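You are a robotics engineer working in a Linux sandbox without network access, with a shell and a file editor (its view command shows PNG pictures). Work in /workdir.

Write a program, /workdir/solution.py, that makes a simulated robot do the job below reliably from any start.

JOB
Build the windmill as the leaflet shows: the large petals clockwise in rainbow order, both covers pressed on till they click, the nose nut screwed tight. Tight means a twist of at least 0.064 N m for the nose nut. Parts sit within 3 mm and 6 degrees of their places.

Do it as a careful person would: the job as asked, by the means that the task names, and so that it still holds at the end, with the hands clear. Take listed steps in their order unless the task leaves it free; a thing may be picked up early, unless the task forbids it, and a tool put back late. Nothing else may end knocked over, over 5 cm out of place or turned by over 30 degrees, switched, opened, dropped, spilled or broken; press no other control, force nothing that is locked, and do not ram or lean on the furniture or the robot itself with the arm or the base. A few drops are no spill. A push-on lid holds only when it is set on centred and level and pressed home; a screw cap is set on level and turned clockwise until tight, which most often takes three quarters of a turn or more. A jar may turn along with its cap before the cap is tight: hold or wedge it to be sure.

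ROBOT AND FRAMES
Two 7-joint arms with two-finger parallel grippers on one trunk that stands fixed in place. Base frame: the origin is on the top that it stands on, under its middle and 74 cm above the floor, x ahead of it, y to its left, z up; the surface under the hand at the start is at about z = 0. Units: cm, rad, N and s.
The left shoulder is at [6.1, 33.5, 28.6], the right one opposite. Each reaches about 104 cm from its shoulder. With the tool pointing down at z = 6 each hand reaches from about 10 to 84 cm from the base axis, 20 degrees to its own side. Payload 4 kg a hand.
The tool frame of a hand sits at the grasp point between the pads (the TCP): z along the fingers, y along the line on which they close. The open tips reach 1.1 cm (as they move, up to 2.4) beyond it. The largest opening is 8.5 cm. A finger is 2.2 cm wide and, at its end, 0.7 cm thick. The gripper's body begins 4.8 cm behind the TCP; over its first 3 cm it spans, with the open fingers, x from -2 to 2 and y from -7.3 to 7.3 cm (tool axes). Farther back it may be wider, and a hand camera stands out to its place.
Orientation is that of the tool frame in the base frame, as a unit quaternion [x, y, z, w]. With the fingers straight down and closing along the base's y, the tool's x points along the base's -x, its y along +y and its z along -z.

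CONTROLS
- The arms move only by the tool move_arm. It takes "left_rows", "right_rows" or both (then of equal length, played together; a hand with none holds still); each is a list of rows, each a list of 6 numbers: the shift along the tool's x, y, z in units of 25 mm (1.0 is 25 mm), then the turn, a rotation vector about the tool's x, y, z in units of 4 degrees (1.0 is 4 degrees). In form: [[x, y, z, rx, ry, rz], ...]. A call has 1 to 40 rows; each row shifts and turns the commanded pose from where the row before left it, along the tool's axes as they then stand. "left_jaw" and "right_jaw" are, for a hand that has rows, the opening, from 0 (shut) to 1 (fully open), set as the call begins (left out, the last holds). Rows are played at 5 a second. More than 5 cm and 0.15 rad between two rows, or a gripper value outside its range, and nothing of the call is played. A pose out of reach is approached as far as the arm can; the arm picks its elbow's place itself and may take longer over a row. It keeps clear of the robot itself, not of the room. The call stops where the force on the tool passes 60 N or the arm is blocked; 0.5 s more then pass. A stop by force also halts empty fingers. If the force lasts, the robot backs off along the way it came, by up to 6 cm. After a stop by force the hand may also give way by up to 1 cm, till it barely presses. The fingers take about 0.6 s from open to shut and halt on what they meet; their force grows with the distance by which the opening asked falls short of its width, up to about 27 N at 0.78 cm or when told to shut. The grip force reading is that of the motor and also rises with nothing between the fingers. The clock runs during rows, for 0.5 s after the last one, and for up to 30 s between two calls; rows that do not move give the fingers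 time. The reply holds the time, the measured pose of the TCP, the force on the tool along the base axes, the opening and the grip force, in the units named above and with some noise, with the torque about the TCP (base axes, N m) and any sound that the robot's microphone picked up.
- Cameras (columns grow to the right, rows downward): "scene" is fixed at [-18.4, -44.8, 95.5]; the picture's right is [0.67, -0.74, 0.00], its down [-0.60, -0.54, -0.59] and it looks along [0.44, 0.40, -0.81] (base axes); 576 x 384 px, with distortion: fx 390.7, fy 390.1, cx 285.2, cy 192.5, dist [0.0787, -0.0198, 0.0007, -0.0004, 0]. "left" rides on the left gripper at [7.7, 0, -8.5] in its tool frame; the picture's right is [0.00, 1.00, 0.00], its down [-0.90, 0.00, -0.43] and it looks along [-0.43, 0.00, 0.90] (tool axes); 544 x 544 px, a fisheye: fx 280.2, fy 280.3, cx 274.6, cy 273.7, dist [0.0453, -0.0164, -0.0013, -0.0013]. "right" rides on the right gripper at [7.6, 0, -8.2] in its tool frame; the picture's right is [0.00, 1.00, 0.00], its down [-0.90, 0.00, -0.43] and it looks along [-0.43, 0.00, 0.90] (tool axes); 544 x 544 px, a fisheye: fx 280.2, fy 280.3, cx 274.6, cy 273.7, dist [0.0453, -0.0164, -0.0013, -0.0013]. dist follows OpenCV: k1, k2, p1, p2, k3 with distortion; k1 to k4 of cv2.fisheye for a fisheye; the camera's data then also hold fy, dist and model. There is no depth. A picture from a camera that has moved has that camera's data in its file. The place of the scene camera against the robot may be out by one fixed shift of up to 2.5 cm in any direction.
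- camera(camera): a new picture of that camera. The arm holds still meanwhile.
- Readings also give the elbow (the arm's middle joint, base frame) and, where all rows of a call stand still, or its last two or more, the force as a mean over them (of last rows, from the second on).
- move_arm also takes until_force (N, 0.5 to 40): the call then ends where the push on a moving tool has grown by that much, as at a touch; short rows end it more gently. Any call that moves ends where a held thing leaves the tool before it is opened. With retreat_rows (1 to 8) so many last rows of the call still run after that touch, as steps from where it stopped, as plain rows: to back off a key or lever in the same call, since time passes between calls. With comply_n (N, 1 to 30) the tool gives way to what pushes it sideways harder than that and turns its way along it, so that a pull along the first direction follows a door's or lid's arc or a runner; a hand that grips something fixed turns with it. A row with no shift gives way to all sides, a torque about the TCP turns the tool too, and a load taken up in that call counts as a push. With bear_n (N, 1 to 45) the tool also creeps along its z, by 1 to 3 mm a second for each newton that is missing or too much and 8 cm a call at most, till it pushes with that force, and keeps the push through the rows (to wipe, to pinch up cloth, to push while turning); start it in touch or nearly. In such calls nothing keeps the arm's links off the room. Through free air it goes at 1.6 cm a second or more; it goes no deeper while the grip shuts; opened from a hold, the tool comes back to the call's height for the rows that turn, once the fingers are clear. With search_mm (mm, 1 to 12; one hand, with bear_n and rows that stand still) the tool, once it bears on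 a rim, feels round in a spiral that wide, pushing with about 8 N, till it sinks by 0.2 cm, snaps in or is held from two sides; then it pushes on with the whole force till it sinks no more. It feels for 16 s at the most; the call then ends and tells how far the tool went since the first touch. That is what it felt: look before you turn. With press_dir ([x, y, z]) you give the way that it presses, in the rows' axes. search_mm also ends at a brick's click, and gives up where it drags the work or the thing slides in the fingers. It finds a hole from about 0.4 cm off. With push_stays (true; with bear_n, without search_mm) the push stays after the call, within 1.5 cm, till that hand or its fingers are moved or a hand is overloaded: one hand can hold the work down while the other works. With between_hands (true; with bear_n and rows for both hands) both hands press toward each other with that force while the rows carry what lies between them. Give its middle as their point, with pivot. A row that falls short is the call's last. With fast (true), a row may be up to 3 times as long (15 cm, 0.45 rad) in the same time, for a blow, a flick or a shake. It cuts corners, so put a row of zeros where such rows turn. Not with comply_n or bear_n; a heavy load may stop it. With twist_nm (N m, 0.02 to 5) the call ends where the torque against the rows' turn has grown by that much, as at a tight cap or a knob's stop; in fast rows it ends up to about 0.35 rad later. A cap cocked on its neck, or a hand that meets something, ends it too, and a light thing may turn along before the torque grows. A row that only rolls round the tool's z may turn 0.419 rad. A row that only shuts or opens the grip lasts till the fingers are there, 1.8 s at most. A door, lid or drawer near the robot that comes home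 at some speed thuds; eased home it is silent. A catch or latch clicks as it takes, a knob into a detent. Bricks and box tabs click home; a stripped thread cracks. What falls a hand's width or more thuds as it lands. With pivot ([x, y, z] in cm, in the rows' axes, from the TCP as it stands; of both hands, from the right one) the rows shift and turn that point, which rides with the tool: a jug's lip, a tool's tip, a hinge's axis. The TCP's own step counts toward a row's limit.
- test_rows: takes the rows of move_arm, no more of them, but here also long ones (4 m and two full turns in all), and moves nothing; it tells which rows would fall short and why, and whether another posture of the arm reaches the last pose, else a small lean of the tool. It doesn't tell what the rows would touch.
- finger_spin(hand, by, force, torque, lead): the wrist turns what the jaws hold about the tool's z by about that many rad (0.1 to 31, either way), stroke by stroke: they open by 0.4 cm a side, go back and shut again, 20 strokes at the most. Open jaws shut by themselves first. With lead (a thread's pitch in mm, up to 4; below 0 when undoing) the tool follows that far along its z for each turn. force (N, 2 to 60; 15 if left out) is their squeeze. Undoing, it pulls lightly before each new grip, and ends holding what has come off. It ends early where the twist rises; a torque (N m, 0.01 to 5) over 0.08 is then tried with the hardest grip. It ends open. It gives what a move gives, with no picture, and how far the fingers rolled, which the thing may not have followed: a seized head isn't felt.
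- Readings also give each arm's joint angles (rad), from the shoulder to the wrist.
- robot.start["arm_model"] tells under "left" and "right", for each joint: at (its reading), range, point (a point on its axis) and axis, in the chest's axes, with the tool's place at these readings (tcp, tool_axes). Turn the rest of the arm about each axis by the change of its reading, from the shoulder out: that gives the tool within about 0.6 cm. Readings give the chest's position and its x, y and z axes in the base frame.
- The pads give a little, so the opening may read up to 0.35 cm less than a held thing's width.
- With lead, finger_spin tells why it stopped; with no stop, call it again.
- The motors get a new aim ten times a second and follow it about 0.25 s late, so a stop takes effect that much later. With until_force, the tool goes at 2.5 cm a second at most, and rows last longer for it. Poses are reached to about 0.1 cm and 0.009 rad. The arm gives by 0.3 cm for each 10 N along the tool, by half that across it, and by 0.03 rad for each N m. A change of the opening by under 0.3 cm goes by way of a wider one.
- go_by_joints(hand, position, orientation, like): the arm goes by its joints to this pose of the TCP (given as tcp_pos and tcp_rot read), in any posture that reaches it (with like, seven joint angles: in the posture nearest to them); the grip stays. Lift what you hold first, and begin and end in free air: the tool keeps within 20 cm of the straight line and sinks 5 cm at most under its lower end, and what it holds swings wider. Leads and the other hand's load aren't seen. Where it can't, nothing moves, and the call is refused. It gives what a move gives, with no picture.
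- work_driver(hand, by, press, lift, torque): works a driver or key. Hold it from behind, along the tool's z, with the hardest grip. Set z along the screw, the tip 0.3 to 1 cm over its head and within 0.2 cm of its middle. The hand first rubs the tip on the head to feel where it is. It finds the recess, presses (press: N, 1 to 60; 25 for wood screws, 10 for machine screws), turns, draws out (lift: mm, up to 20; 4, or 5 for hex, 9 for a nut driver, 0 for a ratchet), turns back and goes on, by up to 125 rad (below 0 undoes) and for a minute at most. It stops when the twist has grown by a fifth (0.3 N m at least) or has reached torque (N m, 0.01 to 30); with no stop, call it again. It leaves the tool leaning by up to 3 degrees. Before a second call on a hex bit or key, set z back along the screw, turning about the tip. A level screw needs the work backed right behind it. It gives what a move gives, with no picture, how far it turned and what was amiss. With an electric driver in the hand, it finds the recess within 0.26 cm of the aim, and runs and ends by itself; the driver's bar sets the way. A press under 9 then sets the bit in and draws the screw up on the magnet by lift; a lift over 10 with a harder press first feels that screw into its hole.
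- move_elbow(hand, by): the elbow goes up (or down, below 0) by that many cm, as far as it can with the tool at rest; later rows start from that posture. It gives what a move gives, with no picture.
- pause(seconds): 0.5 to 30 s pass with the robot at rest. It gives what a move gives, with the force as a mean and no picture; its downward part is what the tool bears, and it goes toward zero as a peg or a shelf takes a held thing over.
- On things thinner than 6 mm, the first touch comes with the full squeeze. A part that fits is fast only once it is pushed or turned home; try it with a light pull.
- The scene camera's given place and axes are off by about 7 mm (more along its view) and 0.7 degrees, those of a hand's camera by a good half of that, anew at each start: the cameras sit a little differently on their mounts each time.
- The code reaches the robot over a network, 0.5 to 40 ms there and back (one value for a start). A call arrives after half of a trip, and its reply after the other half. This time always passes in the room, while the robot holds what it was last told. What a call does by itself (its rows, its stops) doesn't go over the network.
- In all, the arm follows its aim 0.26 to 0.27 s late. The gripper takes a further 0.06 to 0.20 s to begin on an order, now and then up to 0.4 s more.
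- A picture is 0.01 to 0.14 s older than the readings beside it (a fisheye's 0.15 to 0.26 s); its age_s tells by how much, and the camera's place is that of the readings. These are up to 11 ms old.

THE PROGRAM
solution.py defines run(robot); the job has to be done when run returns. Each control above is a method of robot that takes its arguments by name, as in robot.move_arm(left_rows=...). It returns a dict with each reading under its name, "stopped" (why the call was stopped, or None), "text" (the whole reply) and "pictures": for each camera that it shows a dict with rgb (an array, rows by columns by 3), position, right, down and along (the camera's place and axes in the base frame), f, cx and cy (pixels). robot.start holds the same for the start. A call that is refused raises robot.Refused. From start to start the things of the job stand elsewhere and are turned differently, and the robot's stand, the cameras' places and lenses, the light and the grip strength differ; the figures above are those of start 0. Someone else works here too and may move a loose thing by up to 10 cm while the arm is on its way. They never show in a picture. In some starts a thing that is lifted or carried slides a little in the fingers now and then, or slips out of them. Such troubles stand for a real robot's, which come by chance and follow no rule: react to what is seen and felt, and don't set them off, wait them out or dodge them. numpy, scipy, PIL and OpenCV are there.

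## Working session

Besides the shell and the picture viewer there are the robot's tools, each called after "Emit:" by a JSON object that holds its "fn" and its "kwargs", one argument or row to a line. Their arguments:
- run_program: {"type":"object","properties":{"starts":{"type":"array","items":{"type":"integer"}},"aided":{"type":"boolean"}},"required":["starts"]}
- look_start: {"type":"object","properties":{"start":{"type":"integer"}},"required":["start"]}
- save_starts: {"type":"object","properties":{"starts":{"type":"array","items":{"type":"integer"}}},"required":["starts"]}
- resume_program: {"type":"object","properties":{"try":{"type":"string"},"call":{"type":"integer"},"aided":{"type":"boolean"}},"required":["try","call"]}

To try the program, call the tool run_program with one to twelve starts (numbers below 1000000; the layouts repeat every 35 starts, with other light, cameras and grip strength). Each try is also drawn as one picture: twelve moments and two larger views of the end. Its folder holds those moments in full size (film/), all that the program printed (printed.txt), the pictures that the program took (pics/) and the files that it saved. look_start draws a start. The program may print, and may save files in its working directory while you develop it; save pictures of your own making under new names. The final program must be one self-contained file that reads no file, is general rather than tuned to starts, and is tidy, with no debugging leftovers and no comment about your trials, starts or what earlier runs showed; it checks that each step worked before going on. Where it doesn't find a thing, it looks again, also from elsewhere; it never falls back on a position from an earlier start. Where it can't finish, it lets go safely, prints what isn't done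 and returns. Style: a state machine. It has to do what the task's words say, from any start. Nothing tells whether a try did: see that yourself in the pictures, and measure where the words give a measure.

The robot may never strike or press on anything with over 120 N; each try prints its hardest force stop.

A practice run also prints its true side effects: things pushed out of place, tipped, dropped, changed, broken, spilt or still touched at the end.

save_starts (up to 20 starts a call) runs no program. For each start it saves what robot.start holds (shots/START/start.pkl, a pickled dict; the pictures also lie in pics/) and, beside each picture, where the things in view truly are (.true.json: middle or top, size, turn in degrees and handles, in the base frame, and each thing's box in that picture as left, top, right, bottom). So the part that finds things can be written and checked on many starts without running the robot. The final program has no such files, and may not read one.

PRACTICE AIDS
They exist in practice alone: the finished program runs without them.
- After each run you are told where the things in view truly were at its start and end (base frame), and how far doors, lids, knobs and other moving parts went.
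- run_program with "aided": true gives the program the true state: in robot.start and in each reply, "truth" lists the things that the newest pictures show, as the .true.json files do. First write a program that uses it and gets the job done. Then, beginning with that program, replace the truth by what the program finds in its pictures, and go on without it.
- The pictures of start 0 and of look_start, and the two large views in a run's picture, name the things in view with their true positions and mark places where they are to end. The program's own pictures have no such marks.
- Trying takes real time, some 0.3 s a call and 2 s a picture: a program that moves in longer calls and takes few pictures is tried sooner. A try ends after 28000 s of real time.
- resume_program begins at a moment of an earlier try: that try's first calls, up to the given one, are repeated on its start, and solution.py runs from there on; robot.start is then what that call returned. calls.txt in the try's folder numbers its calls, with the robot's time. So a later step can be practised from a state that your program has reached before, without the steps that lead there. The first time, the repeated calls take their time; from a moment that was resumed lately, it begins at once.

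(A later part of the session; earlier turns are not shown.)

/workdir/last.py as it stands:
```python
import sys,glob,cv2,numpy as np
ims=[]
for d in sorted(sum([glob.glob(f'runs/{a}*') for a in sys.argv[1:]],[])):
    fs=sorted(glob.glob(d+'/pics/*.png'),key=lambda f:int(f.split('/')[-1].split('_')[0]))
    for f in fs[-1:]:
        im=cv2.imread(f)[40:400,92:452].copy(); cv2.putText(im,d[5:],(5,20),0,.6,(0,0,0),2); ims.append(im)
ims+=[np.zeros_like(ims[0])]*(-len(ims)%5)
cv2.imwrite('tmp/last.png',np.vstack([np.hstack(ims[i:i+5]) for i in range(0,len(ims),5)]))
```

Emit:
{"fn": "run_program", "kwargs": {
  "starts": [30,31,32,33,34]
}}

```text
start 30: the program ran to its end; ended at 1725 s after 930 calls; force stops 0; side effects: none; picture: runs/045_start30/film.png
truly, at the start (base frame, cm): axle collar middle [24.5, 41.9, 0.7], turned 156.0 degrees; large hub middle [27.8, 52.6, 2.0], turned -63.0 degrees; large petal middle [19.3, 31.7, 1.2], turned -25.0 degrees; large petal middle [15.9, -15.4, 1.2], turned -162.0 degrees; large petal middle [61.4, -26.5, 1.2], turned -100.0 degrees; large petal middle [36.0, 35.8, 1.2], turned -17.0 degrees; large petal middle [38.9, -22.3, 1.2], turned -116.0 degrees; large petal middle [15.0, 3.0, 1.2], turned -83.0 degrees; small hub middle [24.0, -32.7, 2.0], turned -17.0 degrees; small petal middle [58.7, -2.6, 1.4], turned -65.0 degrees; small petal middle [31.5, 16.8, 1.4], turned -135.0 degrees; small petal middle [26.3, 1.8, 1.4], turned -28.0 degrees; large hub cover middle [40.1, 47.2, 0.8], turned 5.0 degrees; small hub cover middle [40.0, -3.3, 0.8], turned -175.0 degrees; nose nut middle [21.4, 18.4, 0.9], turned -122.0 degrees; windmill stick middle [47.1, 7.0, 8.0], turned -90.0 degrees
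truly, at the end (base frame, cm): large hub middle [34.0, 7.0, 6.0], turned -117.0 degrees; large petal middle [30.4, 0.1, 6.4], turned -117.0 degrees; large petal middle [26.2, 6.7, 6.4], turned -177.0 degrees; large petal middle [29.9, 13.6, 6.4], turned 123.0 degrees; large petal middle [37.7, 13.9, 6.4], turned 63.0 degrees; large petal middle [41.8, 7.3, 6.4], turned 3.0 degrees; large petal middle [38.2, 0.4, 6.4], turned -57.0 degrees; small hub middle [34.0, 7.0, 11.1], turned 17.0 degrees; small petal middle [38.6, 8.4, 11.1], turned 17.0 degrees; small petal middle [30.5, 10.2, 11.1], turned 137.0 degrees; small petal middle [33.0, 2.3, 11.1], turned -103.0 degrees; large hub cover middle [34.0, 7.0, 8.3], turned -69.0 degrees; small hub cover middle [34.0, 7.0, 13.4], turned 163.0 degrees; nose nut middle [34.0, 7.0, 15.2], turned -131.0 degrees
small petal 1: the fingers did not close on it as they should
small petal 1: it has slipped out of the fingers
orange petal: something is no longer where it was
The windmill is built.

start 31: the program ran to its end; ended at 1324 s after 686 calls; force stops 0; side effects: none; picture: runs/045_start31/film.png
truly, at the start (base frame, cm): axle collar middle [34.2, -17.5, 0.7], turned 94.0 degrees; large hub middle [20.9, 24.9, 2.0], turned 14.0 degrees; large petal middle [46.6, 4.9, 1.2], turned 4.0 degrees; large petal middle [58.2, -44.4, 1.2], turned -52.0 degrees; large petal middle [13.2, -18.3, 1.2], turned 87.0 degrees; large petal middle [24.2, -12.3, 1.2], turned -87.0 degrees; large petal middle [52.6, -29.1, 1.2], turned 60.0 degrees; large petal middle [30.4, 3.1, 1.2], turned -89.0 degrees; small hub middle [31.2, -55.1, 2.0], turned 27.0 degrees; small petal middle [23.6, -26.3,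 1.4], turned -90.0 degrees; small petal middle [14.3, -32.1, 1.4], turned -104.0 degrees; small petal middle [41.4, -25.4, 1.4], turned 53.0 degrees; large hub cover middle [37.9, 22.8, 0.8], turned 38.0 degrees; small hub cover middle [34.2, -43.7, 0.8], turned 76.0 degrees; nose nut middle [14.2, -5.5, 0.9], turned -96.0 degrees; windmill stick middle [47.1, -8.0, 8.0], turned -90.0 degrees
truly, at the end (base frame, cm): large hub middle [34.0, -8.0, 6.0], turned 14.0 degrees; large petal middle [39.4, -13.7, 6.4], turned -46.0 degrees; large petal middle [31.8, -15.5, 6.4], turned -106.0 degrees; large petal middle [26.4, -9.8, 6.4], turned -166.0 degrees; large petal middle [28.7, -2.3, 6.4], turned 134.0 degrees; large petal middle [36.3, -0.5, 6.4], turned 74.0 degrees; large petal middle [41.6, -6.2, 6.4], turned 14.0 degrees; small hub middle [34.0, -8.0, 11.1], turned 106.0 degrees; small petal middle [23.6, -26.3, 1.4], turned -90.0 degrees; small petal middle [14.3, -32.1, 1.4], turned -104.0 degrees; small petal middle [41.4, -25.4, 1.4], turned 53.0 degrees; large hub cover middle [34.0, -8.0, 8.3], turned 50.0 degrees; small hub cover middle [34.2, -43.7, 0.8], turned 76.0 degrees; nose nut middle [14.2, -5.5, 0.9], turned -96.0 degrees
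orange petal: it has slipped out of the fingers
blue petal: it has slipped out of the fingers
small petal 1: there is no way to pick it up
small petal 1: there is no way to pick it up
small petal 1: there is no way to pick it up
small petal 1: there is no way to pick it up
small petal 1: there is no way to pick it up
small petal 1: there is no way to pick it up
small petal 1: there is no way to pick it up
small petal 1: there is no way to pick it up
small petal 1: there is no way to pick it up
small petal 1: there is no way to pick it up
small petal 1: there is no way to pick it up
small petal 1: there is no way to pick it up
Not built in: small petal 1, small petal 2, small petal 3, small cover, nose nut.

start 32: the program ran to its end; ended at 1508 s after 824 calls; force stops 0; side effects: none; picture: runs/045_start32/film.png
truly, at the start (base frame, cm): axle collar middle [12.3, -27.5, 0.7], turned 27.0 degrees; large hub middle [22.6, 33.7, 2.0], turned 102.0 degrees; large petal middle [40.3, 12.7, 1.2], turned -167.0 degrees; large petal middle [21.0, -45.2, 1.2], turned 69.0 degrees; large petal middle [11.6, -7.5, 1.2], turned -103.0 degrees; large petal middle [27.2, -0.2, 1.2], turned -170.0 degrees; large petal middle [23.9, -14.2, 1.2], turned 72.0 degrees; large petal middle [12.7, 17.6, 1.2], turned 8.0 degrees; small hub middle [27.3, -57.2, 2.0], turned 12.0 degrees; small petal middle [66.8, -28.3, 1.4], turned 56.0 degrees; small petal middle [38.9, -23.5, 1.4], turned 100.0 degrees; small petal middle [61.1, -20.4, 1.4], turned 175.0 degrees; large hub cover middle [39.9, 27.8, 0.8], turned 132.0 degrees; small hub cover middle [35.9, -47.1, 0.8], turned -177.0 degrees; nose nut middle [28.0, -23.5, 0.9], turned 105.0 degrees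; windmill stick middle [47.1, -13.0, 8.0], turned -90.0 degrees
truly, at the end (base frame, cm): large hub middle [34.0, -13.0, 6.0], turned 138.0 degrees; large petal middle [39.7, -18.3, 6.4], turned -42.0 degrees; large petal middle [32.2, -20.6, 6.4], turned -102.0 degrees; large petal middle [26.5, -15.2, 6.4], turned -162.0 degrees; large petal middle [28.4, -7.6, 6.4], turned 138.0 degrees; large petal middle [35.8, -5.4, 6.4], turned 78.0 degrees; large petal middle [41.5, -10.7, 6.4], turned 18.0 degrees; small hub middle [34.0, -13.0, 11.1], turned 73.0 degrees; small petal middle [37.3, -16.5, 11.1], turned -47.0 degrees; small petal middle [35.4, -8.4, 11.1], turned 73.0 degrees; small petal middle [29.4, -14.1, 11.1], turned -167.0 degrees; large hub cover middle [34.0, -13.0, 8.3], turned 179.0 degrees; small hub cover middle [34.0, -13.0, 13.4], turned -151.0 degrees; nose nut middle [34.0, -13.0, 15.2], turned 16.0 degrees
The windmill is built.

start 33: the program ran to its end; ended at 1826 s after 963 calls; force stops 0; side effects: none; picture: runs/045_start33/film.png
truly, at the start (base frame, cm): axle collar middle [1.2, 19.8, 0.7], turned 56.0 degrees; large hub middle [6.1, 59.8, 2.0], turned -84.0 degrees; large petal middle [28.6, 45.6, 2.9], turned 90.0 degrees; large petal middle [18.8, 26.5, 1.2], turned -79.0 degrees; large petal middle [48.0, -14.8, 1.2], turned -65.0 degrees; large petal middle [32.2, 57.4, 1.2], turned -16.0 degrees; large petal middle [35.8, -11.7, 1.2], turned -90.0 degrees; large petal middle [5.7, 47.3, 1.2], turned 147.0 degrees; small hub middle [10.5, 1.0, 2.0], turned -14.0 degrees; small petal middle [27.9, 11.0, 1.4], turned 48.0 degrees; small petal middle [42.9, 1.7, 0.8], turned -168.0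 degrees; small petal middle [67.1, 14.1, 1.4], turned 1.0 degrees; large hub cover middle [36.1, 69.8, 0.8], turned 11.0 degrees; small hub cover middle [11.7, -11.5, 0.8], turned 43.0 degrees; nose nut middle [36.7, 8.1, 0.9], turned 122.0 degrees; leaflet middle [56.9, 47.6, 13.3], turned -99.0 degrees
truly, at the end (base frame, cm): large hub middle [29.1, 22.0, 6.0], turned -177.0 degrees; large petal middle [36.9, 22.4, 6.4], turned 3.0 degrees; large petal middle [33.3, 15.4, 6.4], turned -57.0 degrees; large petal middle [25.4, 15.1, 6.4], turned -117.0 degrees; large petal middle [21.3, 21.7, 6.4], turned -177.0 degrees; large petal middle [24.9, 28.6, 6.4], turned 123.0 degrees; large petal middle [32.7, 28.9, 6.4], turned 63.0 degrees; small hub middle [29.1, 22.0, 11.1], turned -31.0 degrees; small petal middle [33.2, 19.6, 11.1], turned -31.0 degrees; small petal middle [29.1, 26.8, 11.1], turned 89.0 degrees; small petal middle [24.9, 19.6, 11.1], turned -151.0 degrees; large hub cover middle [29.1, 22.0, 8.3], turned -23.0 degrees; small hub cover middle [29.1, 22.0, 13.4], turned -31.0 degrees; nose nut middle [29.0, 22.0, 15.2], turned 135.0 degrees
The windmill is built.

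start 34: the program ran to its end; ended at 1628 s after 872 calls; force stops 0; side effects: none; picture: runs/045_start34/film.png
truly, at the start (base frame, cm): axle collar middle [25.1, -12.4, 0.7], turned -38.0 degrees; large hub middle [24.1, 17.2, 2.0], turned 60.0 degrees; large petal middle [9.5, -11.4, 1.2], turned -83.0 degrees; large petal middle [53.9, -32.4, 1.2], turned -28.0 degrees; large petal middle [38.4, -49.8, 1.2], turned 92.0 degrees; large petal middle [36.3, -1.5, 1.4], turned 93.0 degrees; large petal middle [19.9, -26.9, 1.2], turned 165.0 degrees; large petal middle [25.1, 0.6, 2.9], turned 90.0 degrees; small hub middle [14.5, -65.6, 2.0], turned -4.0 degrees; small petal middle [21.7, -55.8, 1.4], turned 23.0 degrees; small petal middle [41.7, -11.8, 1.4], turned 153.0 degrees; small petal middle [36.7, -62.5, 1.4], turned 118.0 degrees; large hub cover middle [40.2, 13.9, 0.8], turned -44.0 degrees; small hub cover middle [61.5, -44.9, 0.8], turned 70.0 degrees; nose nut middle [42.1, -35.7, 0.9], turned -150.0 degrees; leaflet middle [65.3, 6.7, 13.3], turned -89.0 degrees
truly, at the end (base frame, cm): large hub middle [34.0, -23.0, 6.0], turned -25.0 degrees; large petal middle [27.5, -27.3, 6.4], turned -145.0 degrees; large petal middle [27.0, -19.5, 6.4], turned 155.0 degrees; large petal middle [33.5, -15.2, 6.4], turned 95.0 degrees; large petal middle [40.5, -18.7, 6.4], turned 35.0 degrees; large petal middle [41.0, -26.5, 6.4], turned -25.0 degrees; large petal middle [34.5, -30.8, 6.4], turned -85.0 degrees; small hub middle [34.0, -23.0, 11.1], turned 89.0 degrees; small petal middle [38.2, -25.4, 11.1], turned -31.0 degrees; small petal middle [34.1, -18.2, 11.1], turned 89.0 degrees; small petal middle [29.9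, -25.4, 11.1], turned -151.0 degrees; large hub cover middle [34.0, -23.0, 8.3], turned -116.0 degrees; small hub cover middle [34.0, -23.0, 13.4], turned 128.0 degrees; nose nut middle [34.0, -23.0, 15.2], turned -135.0 degrees
small petal 3: it has slipped out of the fingers
The windmill is built.
```

```bash
cd /workdir && python3 last.py 044 045 && ls runs/045_start31 && cat runs/045_start31/printed.txt && tail -40 runs/045_start31/calls.txt && wc -l src/*
```

```text
calls.txt
film
film.png
pics
printed.txt
solution.py
orange petal: it has slipped out of the fingers
blue petal: it has slipped out of the fingers
small petal 1: there is no way to pick it up
small petal 1: there is no way to pick it up
small petal 1: there is no way to pick it up
small petal 1: there is no way to pick it up
small petal 1: there is no way to pick it up
small petal 1: there is no way to pick it up
small petal 1: there is no way to pick it up
small petal 1: there is no way to pick it up
small petal 1: there is no way to pick it up
small petal 1: there is no way to pick it up
small petal 1: there is no way to pick it up
small petal 1: there is no way to pick it up
Not built in: small petal 1, small petal 2, small petal 3, small cover, nose nut.
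646 1207.7 s go_by_joints
647 1208.8 s pause
648 1208.8 s camera
649 1213.3 s go_by_joints
650 1214.3 s pause
651 1214.3 s camera
652 1221.2 s go_by_joints
653 1222.2 s pause
654 1222.2 s camera
655 1233.0 s go_by_joints
656 1238.0 s go_by_joints
657 1239.0 s pause
658 1239.0 s camera
659 1243.5 s go_by_joints
660 1244.5 s pause
661 1244.5 s camera
662 1251.4 s go_by_joints
663 1252.4 s pause
664 1252.5 s camera
665 1263.1 s go_by_joints
666 1268.1 s go_by_joints
667 1269.1 s pause
668 1269.1 s camera
669 1273.6 s go_by_joints
670 1274.6 s pause
671 1274.6 s camera
672 1281.5 s go_by_joints
673 1282.5 s pause
674 1282.5 s camera
675 1293.4 s go_by_joints
676 1298.3 s go_by_joints
677 1299.3 s pause
678 1299.4 s camera
679 1303.9 s go_by_joints
680 1304.9 s pause
681 1304.9 s camera
682 1311.8 s go_by_joints
683 1312.8 s pause
684 1312.8 s camera
685 1324.4 s go_by_joints
   100 src/a_geom.py
   133 src/b_shape.py
   125 src/c_kit.py
   158 src/d_view.py
   220 src/e_fit.py
   272 src/f_find.py
   213 src/g_bench.py
   152 src/h_chain.py
   314 src/i_arm.py
   380 src/j_plan.py
   668 src/k_job.py
  2735 total
```

View /workdir/tmp/last.png

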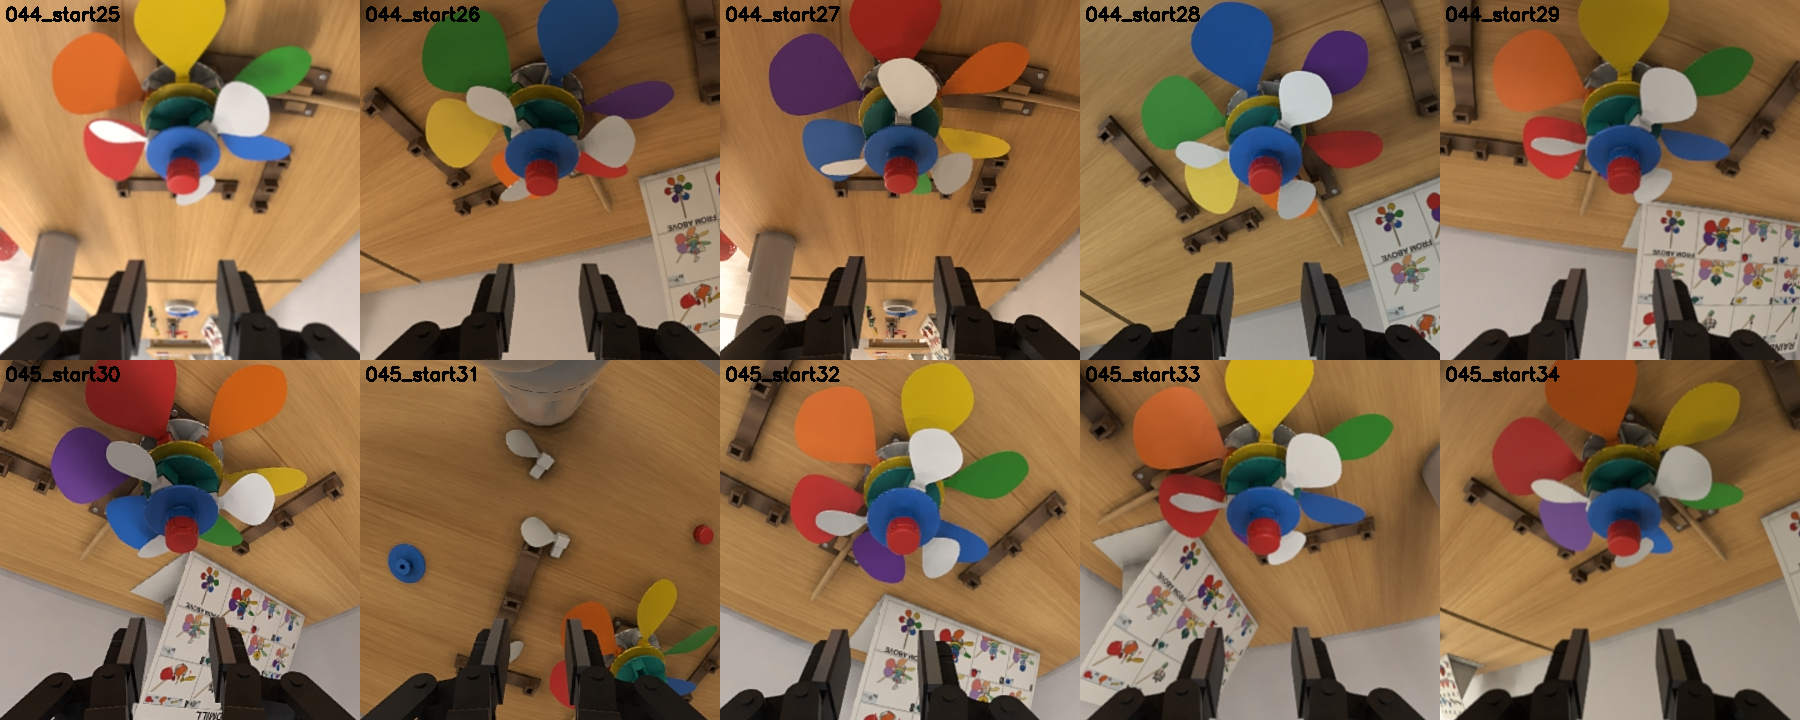

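View /workdir/runs/045_start31/film.png

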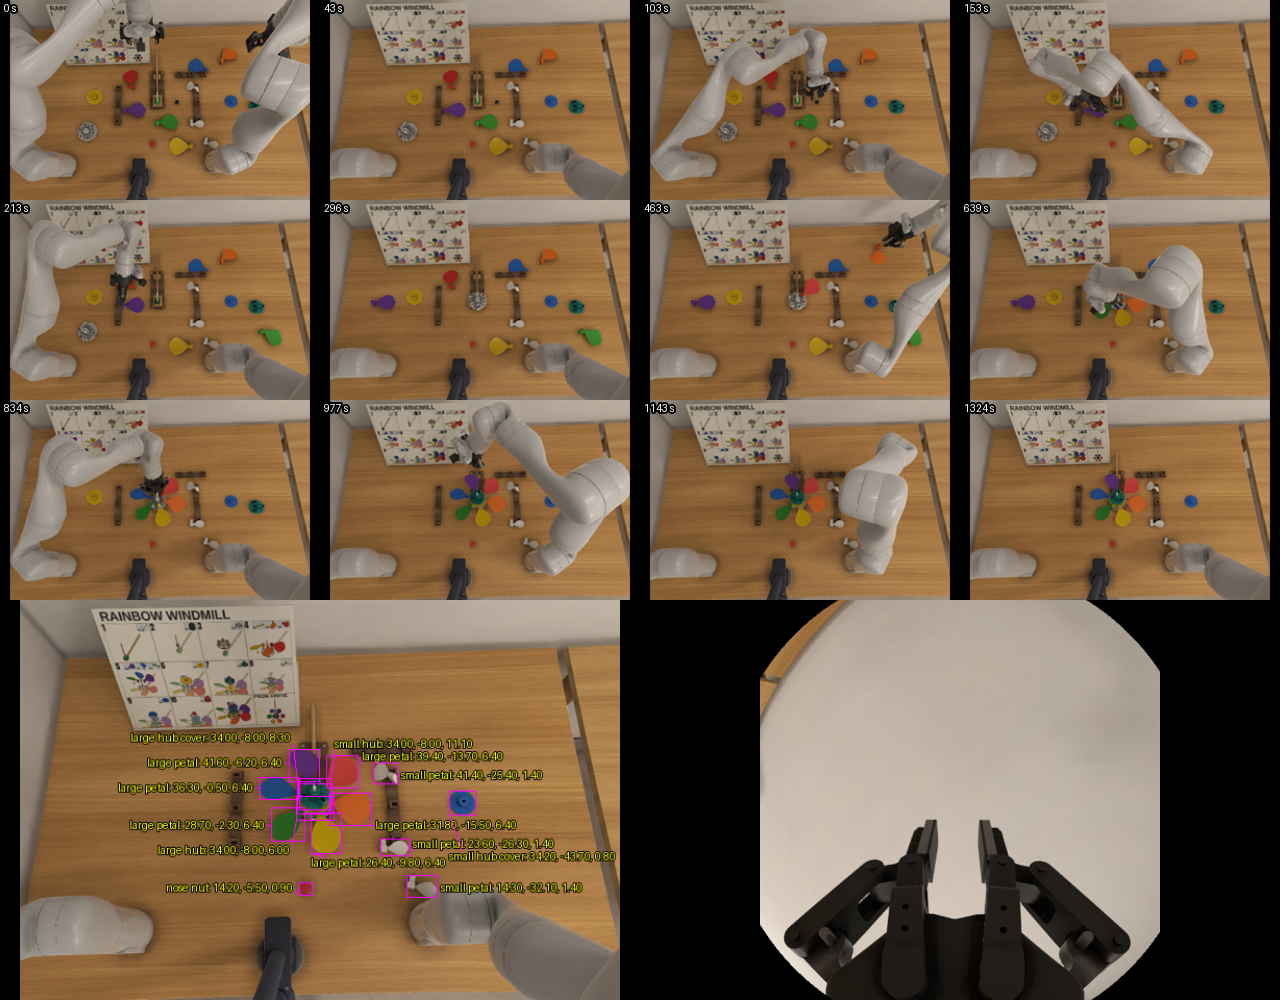

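```bash
cd /workdir && cp solution.py tmp/solution_045.py && cat src/k_job.py
```

```text
# ----------------------------------------------------------------------------------------------
# The job, as a state machine
# ----------------------------------------------------------------------------------------------

ATTEMPTS = 12
NUT_TWIST, NUT_PITCH_MM = 0.13, 0.8
# Where the left hand looks, the right one opposite: a spot from the axle's foot, a distance, a side and a lean.
OUTLOOKS = [(10, 36, 0, 40, 120, -10), (-12, 34, 0, 38, 60, -10), (-10, 4, 0, 38, 30, -10),
            (0, 0, 9, 20, 70, 20), (0, 0, 9, 20, -70, 20)]
# The offsets at which a part is tried, one after the other, where it catches.
PROBES = [np.zeros(3)] * 2 + [circle(r, 0, 6)[k] for r in (0.14, 0.28) for k in (0, 2, 4, 5, 1, 3)]


class State(enum.Enum):
    """Each state is the method of Job with its name, which returns the next state."""

    (SURVEY, CHOOSE, SEARCH, SHOVE, PICK, DECIDE, HAND_OVER, LAY_DOWN, INSERT, LOWER, PRESS, TIGHTEN, LET_GO,
     INSPECT, RECOVER, CHECK_FINGERS, FINISH) = range(17)


class Job:
    def __init__(self, robot):
        self.robot, self.bench, self.room = robot, Bench(), Room()
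        self.arms = left, right = Arm(robot, "left", self.room), Arm(robot, "right", self.room)
        left.other, right.other = right, left
        self.random = np.random.default_rng(5)
        self.part = self.arm = self.reach = self.seat = self.aside = self.pinch = None
        self.clearing, self.clear_of_rotor = False, set()
        self.inspection_due, self.clicked = False, set()
        self.attempts, self.searches = collections.Counter(), collections.Counter()
        self.failed_grips = []
        self.setbacks = self.passes = 0
        self.nut_turned = 0.0

    def run(self, state=State.SURVEY):
        while state:
            try:
                state = getattr(self, state.name.lower())()
            except Exception as trouble:  # whatever goes wrong, the hands must let go and get clear
                print(f"{self.part.name if self.part else 'survey'}: {trouble}")
                if state is State.FINISH:
                    return
                if state in (State.PICK, State.HAND_OVER, State.INSERT):
                    self.blame_grip()
                if state in (State.INSERT, State.LOWER, State.PRESS, State.TIGHTEN, State.LET_GO):
                    self.inspection_due = True
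                self.attempts[self.part] += 1
                self.setbacks += 1
                state = State.RECOVER if self.attempts[self.part] < ATTEMPTS else State.FINISH

    def blame_grip(self):
        """Makes the present grip, and those like it, a worse choice for this part from now on."""
        self.failed_grips.append((self.part, self.arm.side, self.arm.grip.pose))

    # Looking

    def screens(self, arm):
        """What may hide things from an arm's camera, besides its own gripper."""
        return [arm.other.gripper] + [a.carried for a in self.arms if a.load]

    def look(self, arm):
        view = arm.look()
        self.bench.notice(view, self.screens(arm))
        return view

    def look_round(self, variation):
        """Pictures of the whole table, and of the axle from near by."""
        views = []
        for arm in self.arms:
            arm.other.park()
            s = arm.chain.sign
            for x, y, z, distance, side, lean in OUTLOOKS:
                dx, dy, more_side, more_lean = variation * self.random.uniform([-9, -9, -70, 0], [9, 9, 70, 35])
                spot = self.room.axle + [x + dx, s * y + dy, z * (1 - variation)]
                views.append(look_at(arm, spot, distance, rad(s * side + more_side), rad(lean + more_lean)))
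        return [view for view in views if view]

    def look_near(self, arm, spot, distance, lean):
        """Pictures of a spot from three sides."""
        arm.other.park()
        views = [look_at(arm, spot, distance, rad(side), rad(lean)) for side in (-70, 70, 180)]
        return [view for view in views if view]

    def survey(self):
        """Finds the cradle, then looks all over the table for the parts."""
        for arm in self.arms:
            arm.camera = Camera(self.robot.start, arm.side)
        views = [View(self.robot.start, arm.camera) for arm in self.arms]
        for view in views:
            mount_from_fingers(view)
        cradle = find_cradle(views)
        for arm in self.arms:
            if not cradle:
                spot = self.random.uniform([25, 0, 0], [40, 25 * arm.chain.sign, 0])
                views += self.look_near(arm, spot, 45, 0)
                cradle = find_cradle(views)
        if not cradle:
            raise Trouble("the cradle is not in sight")
        self.room.axle = cradle.pose[:3, 3]
        views += self.look_round(0.3 if self.attempts[None] else 0)
        if not self.bench.calibrate(cradle, views) and self.attempts[None] < 3:
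            self.bench = Bench()
            raise Trouble("the pictures do not agree on where the axle is")
        self.room.axle, self.room.leaflet = self.bench.foot, self.bench.leaflet.pose
        self.bench.find_parts(views)
        return State.CHOOSE

    def sought(self):
        """The lost parts that are needed now, or that have not yet been looked for twice."""
        return [p for p in self.bench.lost if p is self.part or self.searches[p] < 2]

    def search(self):
        """Looks for a lost part: round the place where it may be, else all over."""
        bench, part = self.bench, self.sought()[0]
        spot = bench.clue(part)
        self.searches[part] += 1
        if spot is None:
            views = self.look_round(1)
        else:
            arm = min(self.arms, key=lambda a: abs(length(spot - a.chain.shoulder) - 45))
            views = self.look_near(arm, spot * [1, 1, 0], 30, 15)
        for view in views:
            bench.notice(view, [])
        lost = bench.lost
        for hub in [p for p in bench.built if p.shape in SOCKETS][-1:]:
            bench.follow_hub(hub, clearest(views, hub.middle, [], 3), [])
        if self.part in lost:
            bench.find_in_seat(self.part, views)
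        bench.find_parts(views)
        self.clear_of_rotor -= set(lost)
        for found in set(lost) - set(bench.lost):
            self.searches[found] = 0
            note("found", found.name, found.middle, np.round(tilt_of(found.pose), 2))  #D
        if part.pose is None and spot is not None:
            bench.shunned.append(spot)
        if self.part.pose is None and part is self.part and spot is None:
            raise Trouble("it is not in sight")
        if self.part.pose is not None and self.part.shape not in (*COVERS, NUT):
            seat, aside, above, lean = bench.off_seat(self.part)
            if max(aside, above) < 0.35 and lean < 0.15:
                self.build_in(seat)
        return State.CHOOSE

    def surroundings(self, arm):
        return neighbours(arm.carried.middle, self.bench.others(), 20) + [arm.other.gripper]

    def check_hold(self, arm, view):
        """Measures how the load sits in the fingers, with the other hand's camera too if it has slid.

        Tells whether the hold is good enough to build the part in."""
        load, others, pads = arm.carried, self.surroundings(arm), arm.pads
        snug = -0.5 < arm.opening - arm.grip.width < 0.35
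        if is_reversed(load, [view]):
            arm.load = load.at(arm.load.pose @ NUT.turned_over)
            return False
        if support(load, [view], others)[1] < max(0.7 * support(load, [view], [])[1], 25):
            note("hold hidden", snug)  #D
            return snug
        sight = apply(inverse(pads), view.eye)
        axes = pads @ turn(Y * math.atan2(sight[0], sight[2]))
        held = refine(as_held(load), [view], others, HELD * [1, 1, 1, 1, 0.01 if load.shape is NUT else 1, 1], axes)
        mark = likeness(held, [view], others)
        rival = find_in_hand(load, pads, [view], others)
        slid = likeness(rival, [view], others) > mark + 0.1 and gap(rival.pose, held.pose)[0] > 0.1
        distance, angle = gap(pads, held.pose @ inverse(load.pose) @ pads)
        note("hold", np.round([mark, distance, angle], 2), slid, "%.2f" % likeness(rival, [view], others), arm.opening)  #D
        if mark > (CRISP if load.shape is LARGE_PETAL else LIKELY) and distance < 0.25 and angle < 0.14 and not slid:
            arm.load = load.at(inverse(arm.tool) @ held.pose)
            return snug
        return self.find_hold(arm, [view] + self.look_at_load(arm)) and snug

    def look_at_load(self, arm):
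        """A picture of an arm's load by the other hand, past the nearer finger, if it can get there."""
        back = arm.other.chain.shoulder - arm.carried.middle
        past_finger = 0.8 * arm.tool[:3, 0] - np.sign(back @ arm.tool[:3, 1]) * arm.tool[:3, 1]
        side = math.atan2(*past_finger[1::-1]) - math.atan2(*back[1::-1])
        view = look_at(arm.other, arm.carried.middle, 22, side, rad(45))
        arm.other.park()
        return [view] if view else []

    def find_hold(self, arm, views, enough=DOUBTFUL):
        """Finds the load anew between the pads; tells whether it did."""
        others = self.surroundings(arm) + [arm.gripper]
        seen = (find_on_finger if arm.grip.width == SNAGGED else find_in_hand)(arm.carried, arm.pads, views, others)
        note("find_hold", len(views), "%.2f" % likeness(seen, views, others), untwist(inverse(arm.pads) @ seen.pose @ inverse(arm.carried.pose) @ arm.pads).round(2))  #D
        if likeness(seen, views, others) < enough:
            return False
        arm.load = arm.load.at(inverse(arm.tool) @ seen.pose)
        return seen.shape is not NUT or not arm.grip.fitting or tilt_of(DOWN @ arm.load.pose) < 0.1

    # Planning

    def with_rotor(self, things):
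        return things + [Thing("rotor", ROTOR, None, self.bench.axle.pose)]

    def in_the_way(self, part):
        """Whether the windmill will have made the part hard to pick up by the time that its turn comes."""
        bench, now = self.bench, self.bench.others(part)
        if length(part.middle[:2] - bench.foot[:2]) > 30:
            return False
        hub, first_petal = bench.parts[1:3]
        later = now + [hub.at(bench.seats(hub)[0])] if part is first_petal else self.with_rotor(now)
        if is_covered(part, later):
            return True
        costs = [plan_take(self.arms, part, things)[0] for things in (now, later)]
        return costs[1] > costs[0] + 3

    def building_cost(self, arm, limit):
        """The cost of building the part in from this hold, if need be by way of the other hand."""
        cost = plan_insert(arm, self.part, self.bench, limit).cost
        return min([cost] + [PASSING_COST + entry[0] for entry in (partners(arm) if cost > PASSING_COST else ())])

    def plan(self, part, clearing):
        """Chooses the arm and the grip for a part by all that is to follow, and gives the state that comes next."""
        things = self.bench.others(part)
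        spots = {arm.side: list(free_spots(arm, part, self.bench, part.middle)) for arm in self.arms}
        self.part, self.clearing = part, clearing

        def onward(arm, limit):
            failures = sum(p is part and side == arm.side and sum(gap(grip, arm.grip.pose) * np.array([1, 4])) < 1.5
                           for p, side, grip in self.failed_grips)
            limit -= 2 * failures ** 2
            cost, detour = (limit, 0) if clearing else (self.building_cost(arm, limit), RESTING_COST)
            if cost > detour:
                cost = detour + plan_put(arm, *resting_places(arm, spots[arm.side]), things, 6, cost - detour).cost
            return cost + 2 * failures ** 2 if cost < limit - 1e-6 else np.inf

        cost, arm, grip, reach = plan_take(self.arms, part, things, onward)
        if not arm:
            return State.SHOVE
        self.arm, self.reach, arm.grip = arm, reach, grip
        note("PLAN", part.name, "clearing" * clearing, arm.side, "cost %.1f" % cost, "w", grip.width, "dir", (-grip.pose[:3, 2]).round(2), part.middle.round(0))  #D
        return State.PICK

    def choose(self):
        """The next part in the leaflet's order, after any that the large hub and its petals would shut in."""
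        bench = self.bench
        self.part = (bench.waiting or bench.parts[-1:])[0]
        if self.pinch:
            return State.CHECK_FINGERS
        if self.sought():
            return State.SEARCH
        if self.inspection_due and bench.built and bench.built[-1] not in self.clicked:
            return State.INSPECT
        self.inspection_due = False
        if not bench.waiting:
            return State.FINISH
        for part in bench.loose[1:] if self.part.shape in (LARGE_HUB, LARGE_PETAL) else ():
            if part not in self.clear_of_rotor and self.attempts[part] < 4 and self.in_the_way(part):
                return self.plan(part, clearing=True)
            self.clear_of_rotor.add(part)
        return self.plan(self.part, clearing=False)

    # Handling

    def shove(self):
        """Pushes a part that no grip reaches along the table, into the open."""
        part, bench = self.part, self.bench
        arm, reach, push = plan_shove(self.arms, part, bench.others(part))
        if not arm:
            bench.lose(part)
            raise Trouble("there is no way to pick it up")
        note("shove", part.name, arm.side, reach.cost, push, reach.way[0][:3, 3])  #D
        arm.other.park()
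        arm.set_opening(0)
        arm.go(reach.q)
        self.look(arm)
        if part.pose is None:
            raise Trouble("it is no longer where it was")
        bench.lose(part, part.middle + push)
        if arm.glide(*reach.way[-2::-1], step=0.7, until_force=4)["stopped"]:
            raise Trouble("the fingers met something on their way in")
        arm.lower(0.8, 2)
        arm.glide(moved(arm.tool, push), step=0.4, until_force=8, bear_n=2, press_dir=(-arm.tool[2, :3]).tolist())
        arm.glide(moved(arm.tool, 0.5 * Z - unit(push)), until_force=8)
        arm.rise(5)
        self.attempts[part] += 1
        return State.CHOOSE if self.attempts[part] < ATTEMPTS else State.FINISH

    def pick(self):
        arm, part, bench, way = self.arm, self.part, self.bench, self.reach.way
        held, nearby = inverse(way[0]) @ part.pose, neighbours(part.middle, bench.loose, 20)
        self.setbacks = self.passes = 0
        arm.other.park()
        arm.set_opening(arm.grip.opening)
        arm.go(self.reach.q)
        views = [self.look(arm)]
        if not set(nearby) & set(bench.lost):
            arm.glide(*way[-2:0:-1], way[0] @ shift(z=-3), until_force=10)
            views.append(self.look(arm))
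        if part.pose is not None:
            bench.confirm(part, views)
        if set(nearby) & set(bench.lost):
            raise Trouble("something is no longer where it was")
        place, lift = part.pose, first_lift(part, bench.others(part))
        seat, aside, above, lean = (None, np.inf, 0, 0) if self.clearing else bench.off_seat(part)
        bench.lose(part)
        self.take(arm, place, held)
< truncated lines 301-365 >
...ip.opening, gripper_bulk(giver.opening).cloud)
        if room < 0.1 or gap(expected, giver.load.pose)[1] > 0.3:
            raise Trouble("it has slid too far for the other hand")
        self.take(taker, giver.carried.pose, held)
        self.arm = taker
        if giver.grip.width == SNAGGED:
            self.pull_off(giver, taker)
        self.release(giver, PLAY, 11)
        self.pinch = None
        giver.park()
        return State.DECIDE

    def pull_off(self, giver, taker):
        """Frees a snagged blade. A slanting pull levers it off the finger more easily than a straight one."""
        across, _, ahead = apply(inverse(giver.pads), taker.pads[:3, 3])
        giver.load = None
        slant = math.atan2(across, ahead) - math.copysign(0.8, across)
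        if giver.back_off(11, slant, step=0.5) or length(giver.force) > 6:
            self.release(taker, PLAY)
            raise Trouble("it is still snagged on a finger")

    def plan_rest(self):
        """A resting place for the load from which it is easy to go on: (pose, reach, whether it lies stably)."""
        arm, part, bench = self.arm, self.part, self.bench
        seats, costs = resting_places(arm, list(free_spots(arm, part, bench, arm.carried.middle)))
        hassle, plans = self.setbacks * self.random.random(len(costs)), []
        things = self.with_rotor(bench.others()) if self.clearing else bench.others()
        good = 3 if self.clearing else 7 + PASSING_COST * (part.shape is SMALL_PETAL)

        def onward(hand, limit):
            if self.clearing:
                return 0 if is_handy(hand.grip, part.shape) else np.inf
            return self.building_cost(hand, limit)

        for _ in range(12):
            reach = plan_put(arm.alone, seats, costs + hassle, bench.others(), 6, np.inf)
            if not reach.way:
                break
            seat = seats[reach.choice]
            stable = any(length(seat[2, :3] - rest[2, :3]) < 0.05 for rest in part.shape.rests)
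            later = plan_take(self.arms, part.at(seat), things, onward, good + 12)[0] if stable else good
            note("rest?", seat[:2, 3].round(), "%.0f" % np.degrees(yaw_of(seat)), "%.1f %.1f" % (reach.cost, later))  #D
            plans.append((reach.cost - hassle[reach.choice] + later, seat, reach, stable))
            if later <= good or len(plans) > 3 and min(plan[0] for plan in plans) < good + 5:
                break
            hassle += [2 * (distance < 12) + 2 * (angle < 0.6) for distance, angle in (gap(s, seat) for s in seats)]
        if not plans:
            raise Trouble("there is no place to lay it down")
        return min(plans, key=lambda plan: plan[0])[1:]

    def lay_down(self):
        """Lays the part on a free stretch of the table."""
        arm, part, bench = self.arm, self.part, self.bench
        self.attempts[part] += 1
        if not self.clearing:
            self.blame_grip()
        seat, reach, stable = self.plan_rest()
        arm.other.park()
        arm.go(reach.q)
        arm.glide(*reach.way[-2:0:-1], moved(reach.way[0], 1.5 * Z), until_force=4)
        for _ in range(3):
            if arm.tool[2, 3] > reach.way[0][2, 3] + 0.2:
                arm.glide(moved(reach.way[0], -0.1 * Z), step=0.2, until_force=2.5)
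        place = arm.carried.pose
        note("rest", stable, untwist(inverse(seat) @ place).round(2))  #D
        if gap(place, seat)[0] > 0.5 and self.setbacks < 2:
            bench.shunned.append(arm.carried.middle)
            raise Trouble("it has met something above the table")
        bench.place(part, moved(place, -lowest_point(part.shape, place) * Z))
        if not stable or gap(place, seat)[0] > 0.3:
            bench.lose(part)
        self.clear_of_rotor.add(part)
        self.release(arm)
        self.look(arm)
        arm.rise()
        return State.CHOOSE if self.attempts[part] < ATTEMPTS else State.FINISH

    # Building

    def over_seat(self, height, aside=0 * Z):
        """The tool pose that holds the part at a height above its seat."""
        return moved(self.seat @ inverse(self.arm.load.pose), height * Z + aside)

    @property
    def height(self):
        return (self.arm.carried.pose - self.seat)[2, 3]

    def pass_gate(self, gate, centre):
        """Feels for the way past a place where the part may catch. Gives the offset at which it went through."""
        level = gate
        for probe in PROBES:
            self.arm.settle(self.over_seat(level + 0.3, centre + probe), until_force=6)
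            reply = self.arm.glide(self.over_seat(level - 0.45, centre + probe), step=0.15, until_force=4)
            note("gate", np.round(level, 2), np.round(centre + probe, 2)[:2], reply["stopped"], untwist(inverse(self.seat) @ self.arm.carried.pose).round(2))  #D
            if not reply["stopped"]:
                return centre + probe
            level = max(level, self.height - 0.1)
            if level > gate + 0.45:
                break
        raise Trouble("it does not go in")

    def find_thread(self, gate):
        """Sets the nut on the thread, which is so when it sinks below where its underside meets the axle's tip."""
        arm, tip = self.arm, None
        for probe in [0.7 * arm.tool[:3, 1]] + PROBES:
            arm.settle(self.over_seat(gate + 0.4, probe), until_force=6)
            reply = arm.glide(self.over_seat(gate - 1.1, probe), step=0.15, until_force=4)
            note("thread", probe.round(2)[:2], reply["stopped"], untwist(inverse(self.seat) @ arm.carried.pose).round(2))  #D
            if not reply["stopped"]:
                break
            if tip is not None and self.height < tip - 0.25:
                return
            tip = self.height if tip is None else tip
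            arm.glide(moved(arm.tool, 0.5 * Z))
        raise Trouble("it does not go onto the thread")

    def insert(self):
        """Threads the part onto the axle, or sets it into its socket."""
        arm, part, bench, reach = self.arm, self.part, self.bench, self.reach
        gates, self.seat = gates_of(part.shape), bench.seats(part)[reach.choice]
        arm.other.park()
        arm.go(reach.q)
        hover = self.over_seat(gates[0] + 1)
        for way in ([], [t for t in reach.way[-2:0:-1] if t[2, 3] > hover[2, 3] + 1] + [hover]):
            if way:
                arm.glide(*way, until_force=8)
            view = self.look(arm)
            if not self.check_hold(arm, view):
                raise Trouble("it sits badly in the fingers")
            if way and part.shape in HUBS and not bench.follow_hub(bench.hub_of(part), [view], self.screens(arm)):
                raise Trouble("its hub is not seen on the axle")
            self.seat = bench.seats(part)[reach.choice]
            distance, angle = gap(hover, self.over_seat(gates[0] + 1))
            if distance > 0.8 or angle > 0.2:
                raise Trouble("it or its seat has shifted")
        if part.shape is NUT:
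            self.find_thread(gates[0])
            return State.TIGHTEN
        arm.heard, self.aside = "", 0 * Z
        for gate in gates:
            self.aside = self.pass_gate(gate, self.aside)
        return State.LOWER

    def lower(self):
        """Takes the part down to its seat. If it sticks, the grip is loosened so that it can right itself.

        A part that stays stuck is let go: pulling it out would lift what it is wedged in."""
        arm, is_cover = self.arm, self.part.shape in COVERS
        for attempt in range(9):
            if self.height > 1.5:
                arm.glide(self.over_seat(0.9, self.aside), step=0.5, until_force=6)
            reply = arm.glide(self.over_seat(-0.8, self.aside), step=0.15, until_force=4)
            note("down", untwist(inverse(self.seat) @ arm.carried.pose).round(2), arm.force, arm.heard)  #D
            if not attempt and not reply["stopped"] and not is_cover:
                raise Trouble("there is nothing for it to rest on")
            if self.height < (0.9 if is_cover else 0.3):
                break
            if attempt == 1 and not is_cover:
                arm.set_opening(arm.opening - 0.2)
            arm.rub()
            self.inspection_due = True
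        return State.PRESS if is_cover and self.height < 1.3 else State.LET_GO

    def press(self):
        """Presses a cover on till it clicks: first as it is held, then with the fingertips on its plate."""
        arm = self.arm
        self.bench.lose(self.part, self.seat[:3, 3])
        arm.load = None
        for force, gripping in ((10, True), (18, True), (18, False), (30, False), (40, False)):
            if "snap" in arm.heard:
                break
            if not gripping:
                arm.set_opening(arm.grip.width + RELEASE)
                arm.lower(1.2, 4)
            arm.rub()
            arm.lower(1 + force / 12, force, step=0.2)
            note("press", force, arm.tool[2, 3], arm.force, arm.heard)  #D
            arm.ease()
        return State.LET_GO

    def tighten(self):
        """Screws the nut on till the twist rises, and tries once more to make sure that it turns no further."""
        arm, stops = self.arm, 0
        lowest = self.over_seat(0)[2, 3]
        self.bench.lose(self.part, self.seat[:3, 3])
        arm.load = None
        for _ in range(12):
            reply = arm.call("finger_spin", hand=arm.side, by=9, force=20, torque=NUT_TWIST, lead=NUT_PITCH_MM)
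            self.nut_turned += reply["fingers rolled"]
            stops = stops + 1 if "twist" in (reply["stopped"] or "") else 0
            if "nothing" in (reply["stopped"] or ""):
                self.nut_turned = 0
                raise Trouble("it has come off the axle")
            note("spin", reply["fingers rolled"], reply["stopped"], arm.tool[:3, 3] - self.bench.foot, arm.heard)  #D
            if stops > 1 and reply["fingers rolled"] < 0.4:
                return State.LET_GO
            if stops and self.nut_turned < 12:
                arm.call("finger_spin", hand=arm.side, by=-self.nut_turned - 1, force=20, lead=-NUT_PITCH_MM)
                self.nut_turned = stops = 0
            arm.settle(shift(*self.seat[:2, 3], max(arm.tool[2, 3], lowest)) @ turn(Z * yaw_of(arm.tool @ DOWN)) @ DOWN,
                       until_force=6)
        raise Trouble("it does not get tight")

    def build_in(self, seat):
        self.bench.build_in(self.part, seat)
        if len(self.bench.built) > 2:
            self.room.rotor_top = max(p.cloud[:, 2].max() for p in self.bench.built)

    def let_go(self):
        """Leaves the part in its seat and looks at it. Before a cover goes on, and at the end, all is inspected."""
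        arm, part, bench = self.arm, self.part, self.bench
        arm.ease()
        self.build_in(self.seat)
        self.release(arm)
        view = self.look(arm)
        if part.shape in SOCKETS or part.shape in HUBS:
            bench.follow_hub(part if part.shape in SOCKETS else bench.hub_of(part), [view], [])
        if part.shape in COVERS and "snap" in arm.heard:
            self.clicked.add(part)
        elif part.shape in COVERS or not bench.is_seated(part, [view], 0.55, if_hidden=False):
            self.inspection_due = True
        if not bench.waiting or bench.waiting[0].shape in COVERS:
            self.inspection_due = True
        arm.rise()
        return State.CHOOSE

    def inspect(self):
        """Looks from three sides whether the uppermost parts are in their seats.

        Those that are not count as lost, and what lies under them is inspected next."""
        bench, top = self.bench, self.bench.built[-1]
        views = self.look_near(self.arm, np.r_[bench.foot[:2], top.middle[2]], 22, 35)
        hub = bench.hub_of(top) if top.shape in HUBS else top if top.shape in SOCKETS else None
        if hub:
            bench.follow_hub(hub, views, [])
        for self.part in [p for p in (bench.petals_of(hub) if top.shape in HUBS else [top])
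                          if not bench.is_seated(p, views, 0.28, if_hidden=True)]:
            bench.lose(self.part)
        if self.part.pose is None:
            raise Trouble("it is not in its seat")
        self.inspection_due = False
        return State.CHOOSE

    # When things go wrong, and the end

    def recover(self):
        """Gets both hands into free air, the empty one first."""
        for arm in self.arms:
            if arm.has_dropped:
                self.bench.lose(self.part, arm.carried.middle)
                arm.load = None
        for arm in sorted(self.arms, key=lambda a: a.load is not None):
            arm.ease()
            if not arm.load and arm.clearance(arm.q, arm.hand_balls()) < 0:
                arm.set_opening(max(arm.opening + RELEASE, 2))
                arm.back_off(RETREAT)
            arm.rise(3 if arm.load else 0)
        if not all(arm.route(arm.parked) for arm in self.arms):
            for arm in self.arms * 2:
                with contextlib.suppress(Trouble):
                    arm.park()
        if any(arm.load for arm in self.arms):
            return State.DECIDE
        return State.CHOOSE if self.bench.fixtures else State.SURVEY

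    def check_fingers(self):
        """A thin blade that has left the pads may be snagged on a finger. If so, the other hand pulls it off."""
        self.arm, self.part, held = self.pinch
        arm = self.arm
        self.bench.place(self.part, None)
        arm.load, arm.grip = self.part.at(held), Grip(inverse(held), SNAGGED, 0, False)
        views = [arm.look()] + self.look_at_load(arm)
        for finger in (shift(y=side * (arm.opening / 2 + 0.7)) for side in (0, -1, 1)):
            arm.load = self.part.at(finger @ held)
            if self.find_hold(arm, views, LIKELY):
                self.pinch = arm, self.part, inverse(finger) @ arm.load.pose
                return State.HAND_OVER
        arm.load = self.pinch = None
        return State.CHOOSE

    def set_down(self):
        """The last resort with a part in hand: straight down till it touches something."""
        self.arm.lower(max(lowest_point(self.part.shape, self.arm.carried.pose), 0.1), 3, step=0.5)
        self.release(self.arm)
        self.arm.rise()

    def finish(self):
        """Lets go of what is still held, takes the hands away and tells what is not done."""
        for step in (self.recover, self.lay_down, self.set_down):
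            with contextlib.suppress(Trouble):
                if step == self.recover or any(arm.load for arm in self.arms):
                    step()
        for arm in self.arms:
            with contextlib.suppress(Trouble):
                arm.park()
        for cover in self.bench.built:
            if cover.shape in COVERS and cover not in self.clicked:
                print(f"The {cover.name} is down in its seat, but no click was heard.")
        missing = ", ".join(part.name for part in self.bench.waiting)
        print(f"Not built in: {missing}." if missing else "The windmill is built.")


def run(robot):
    Job(robot).run()
```

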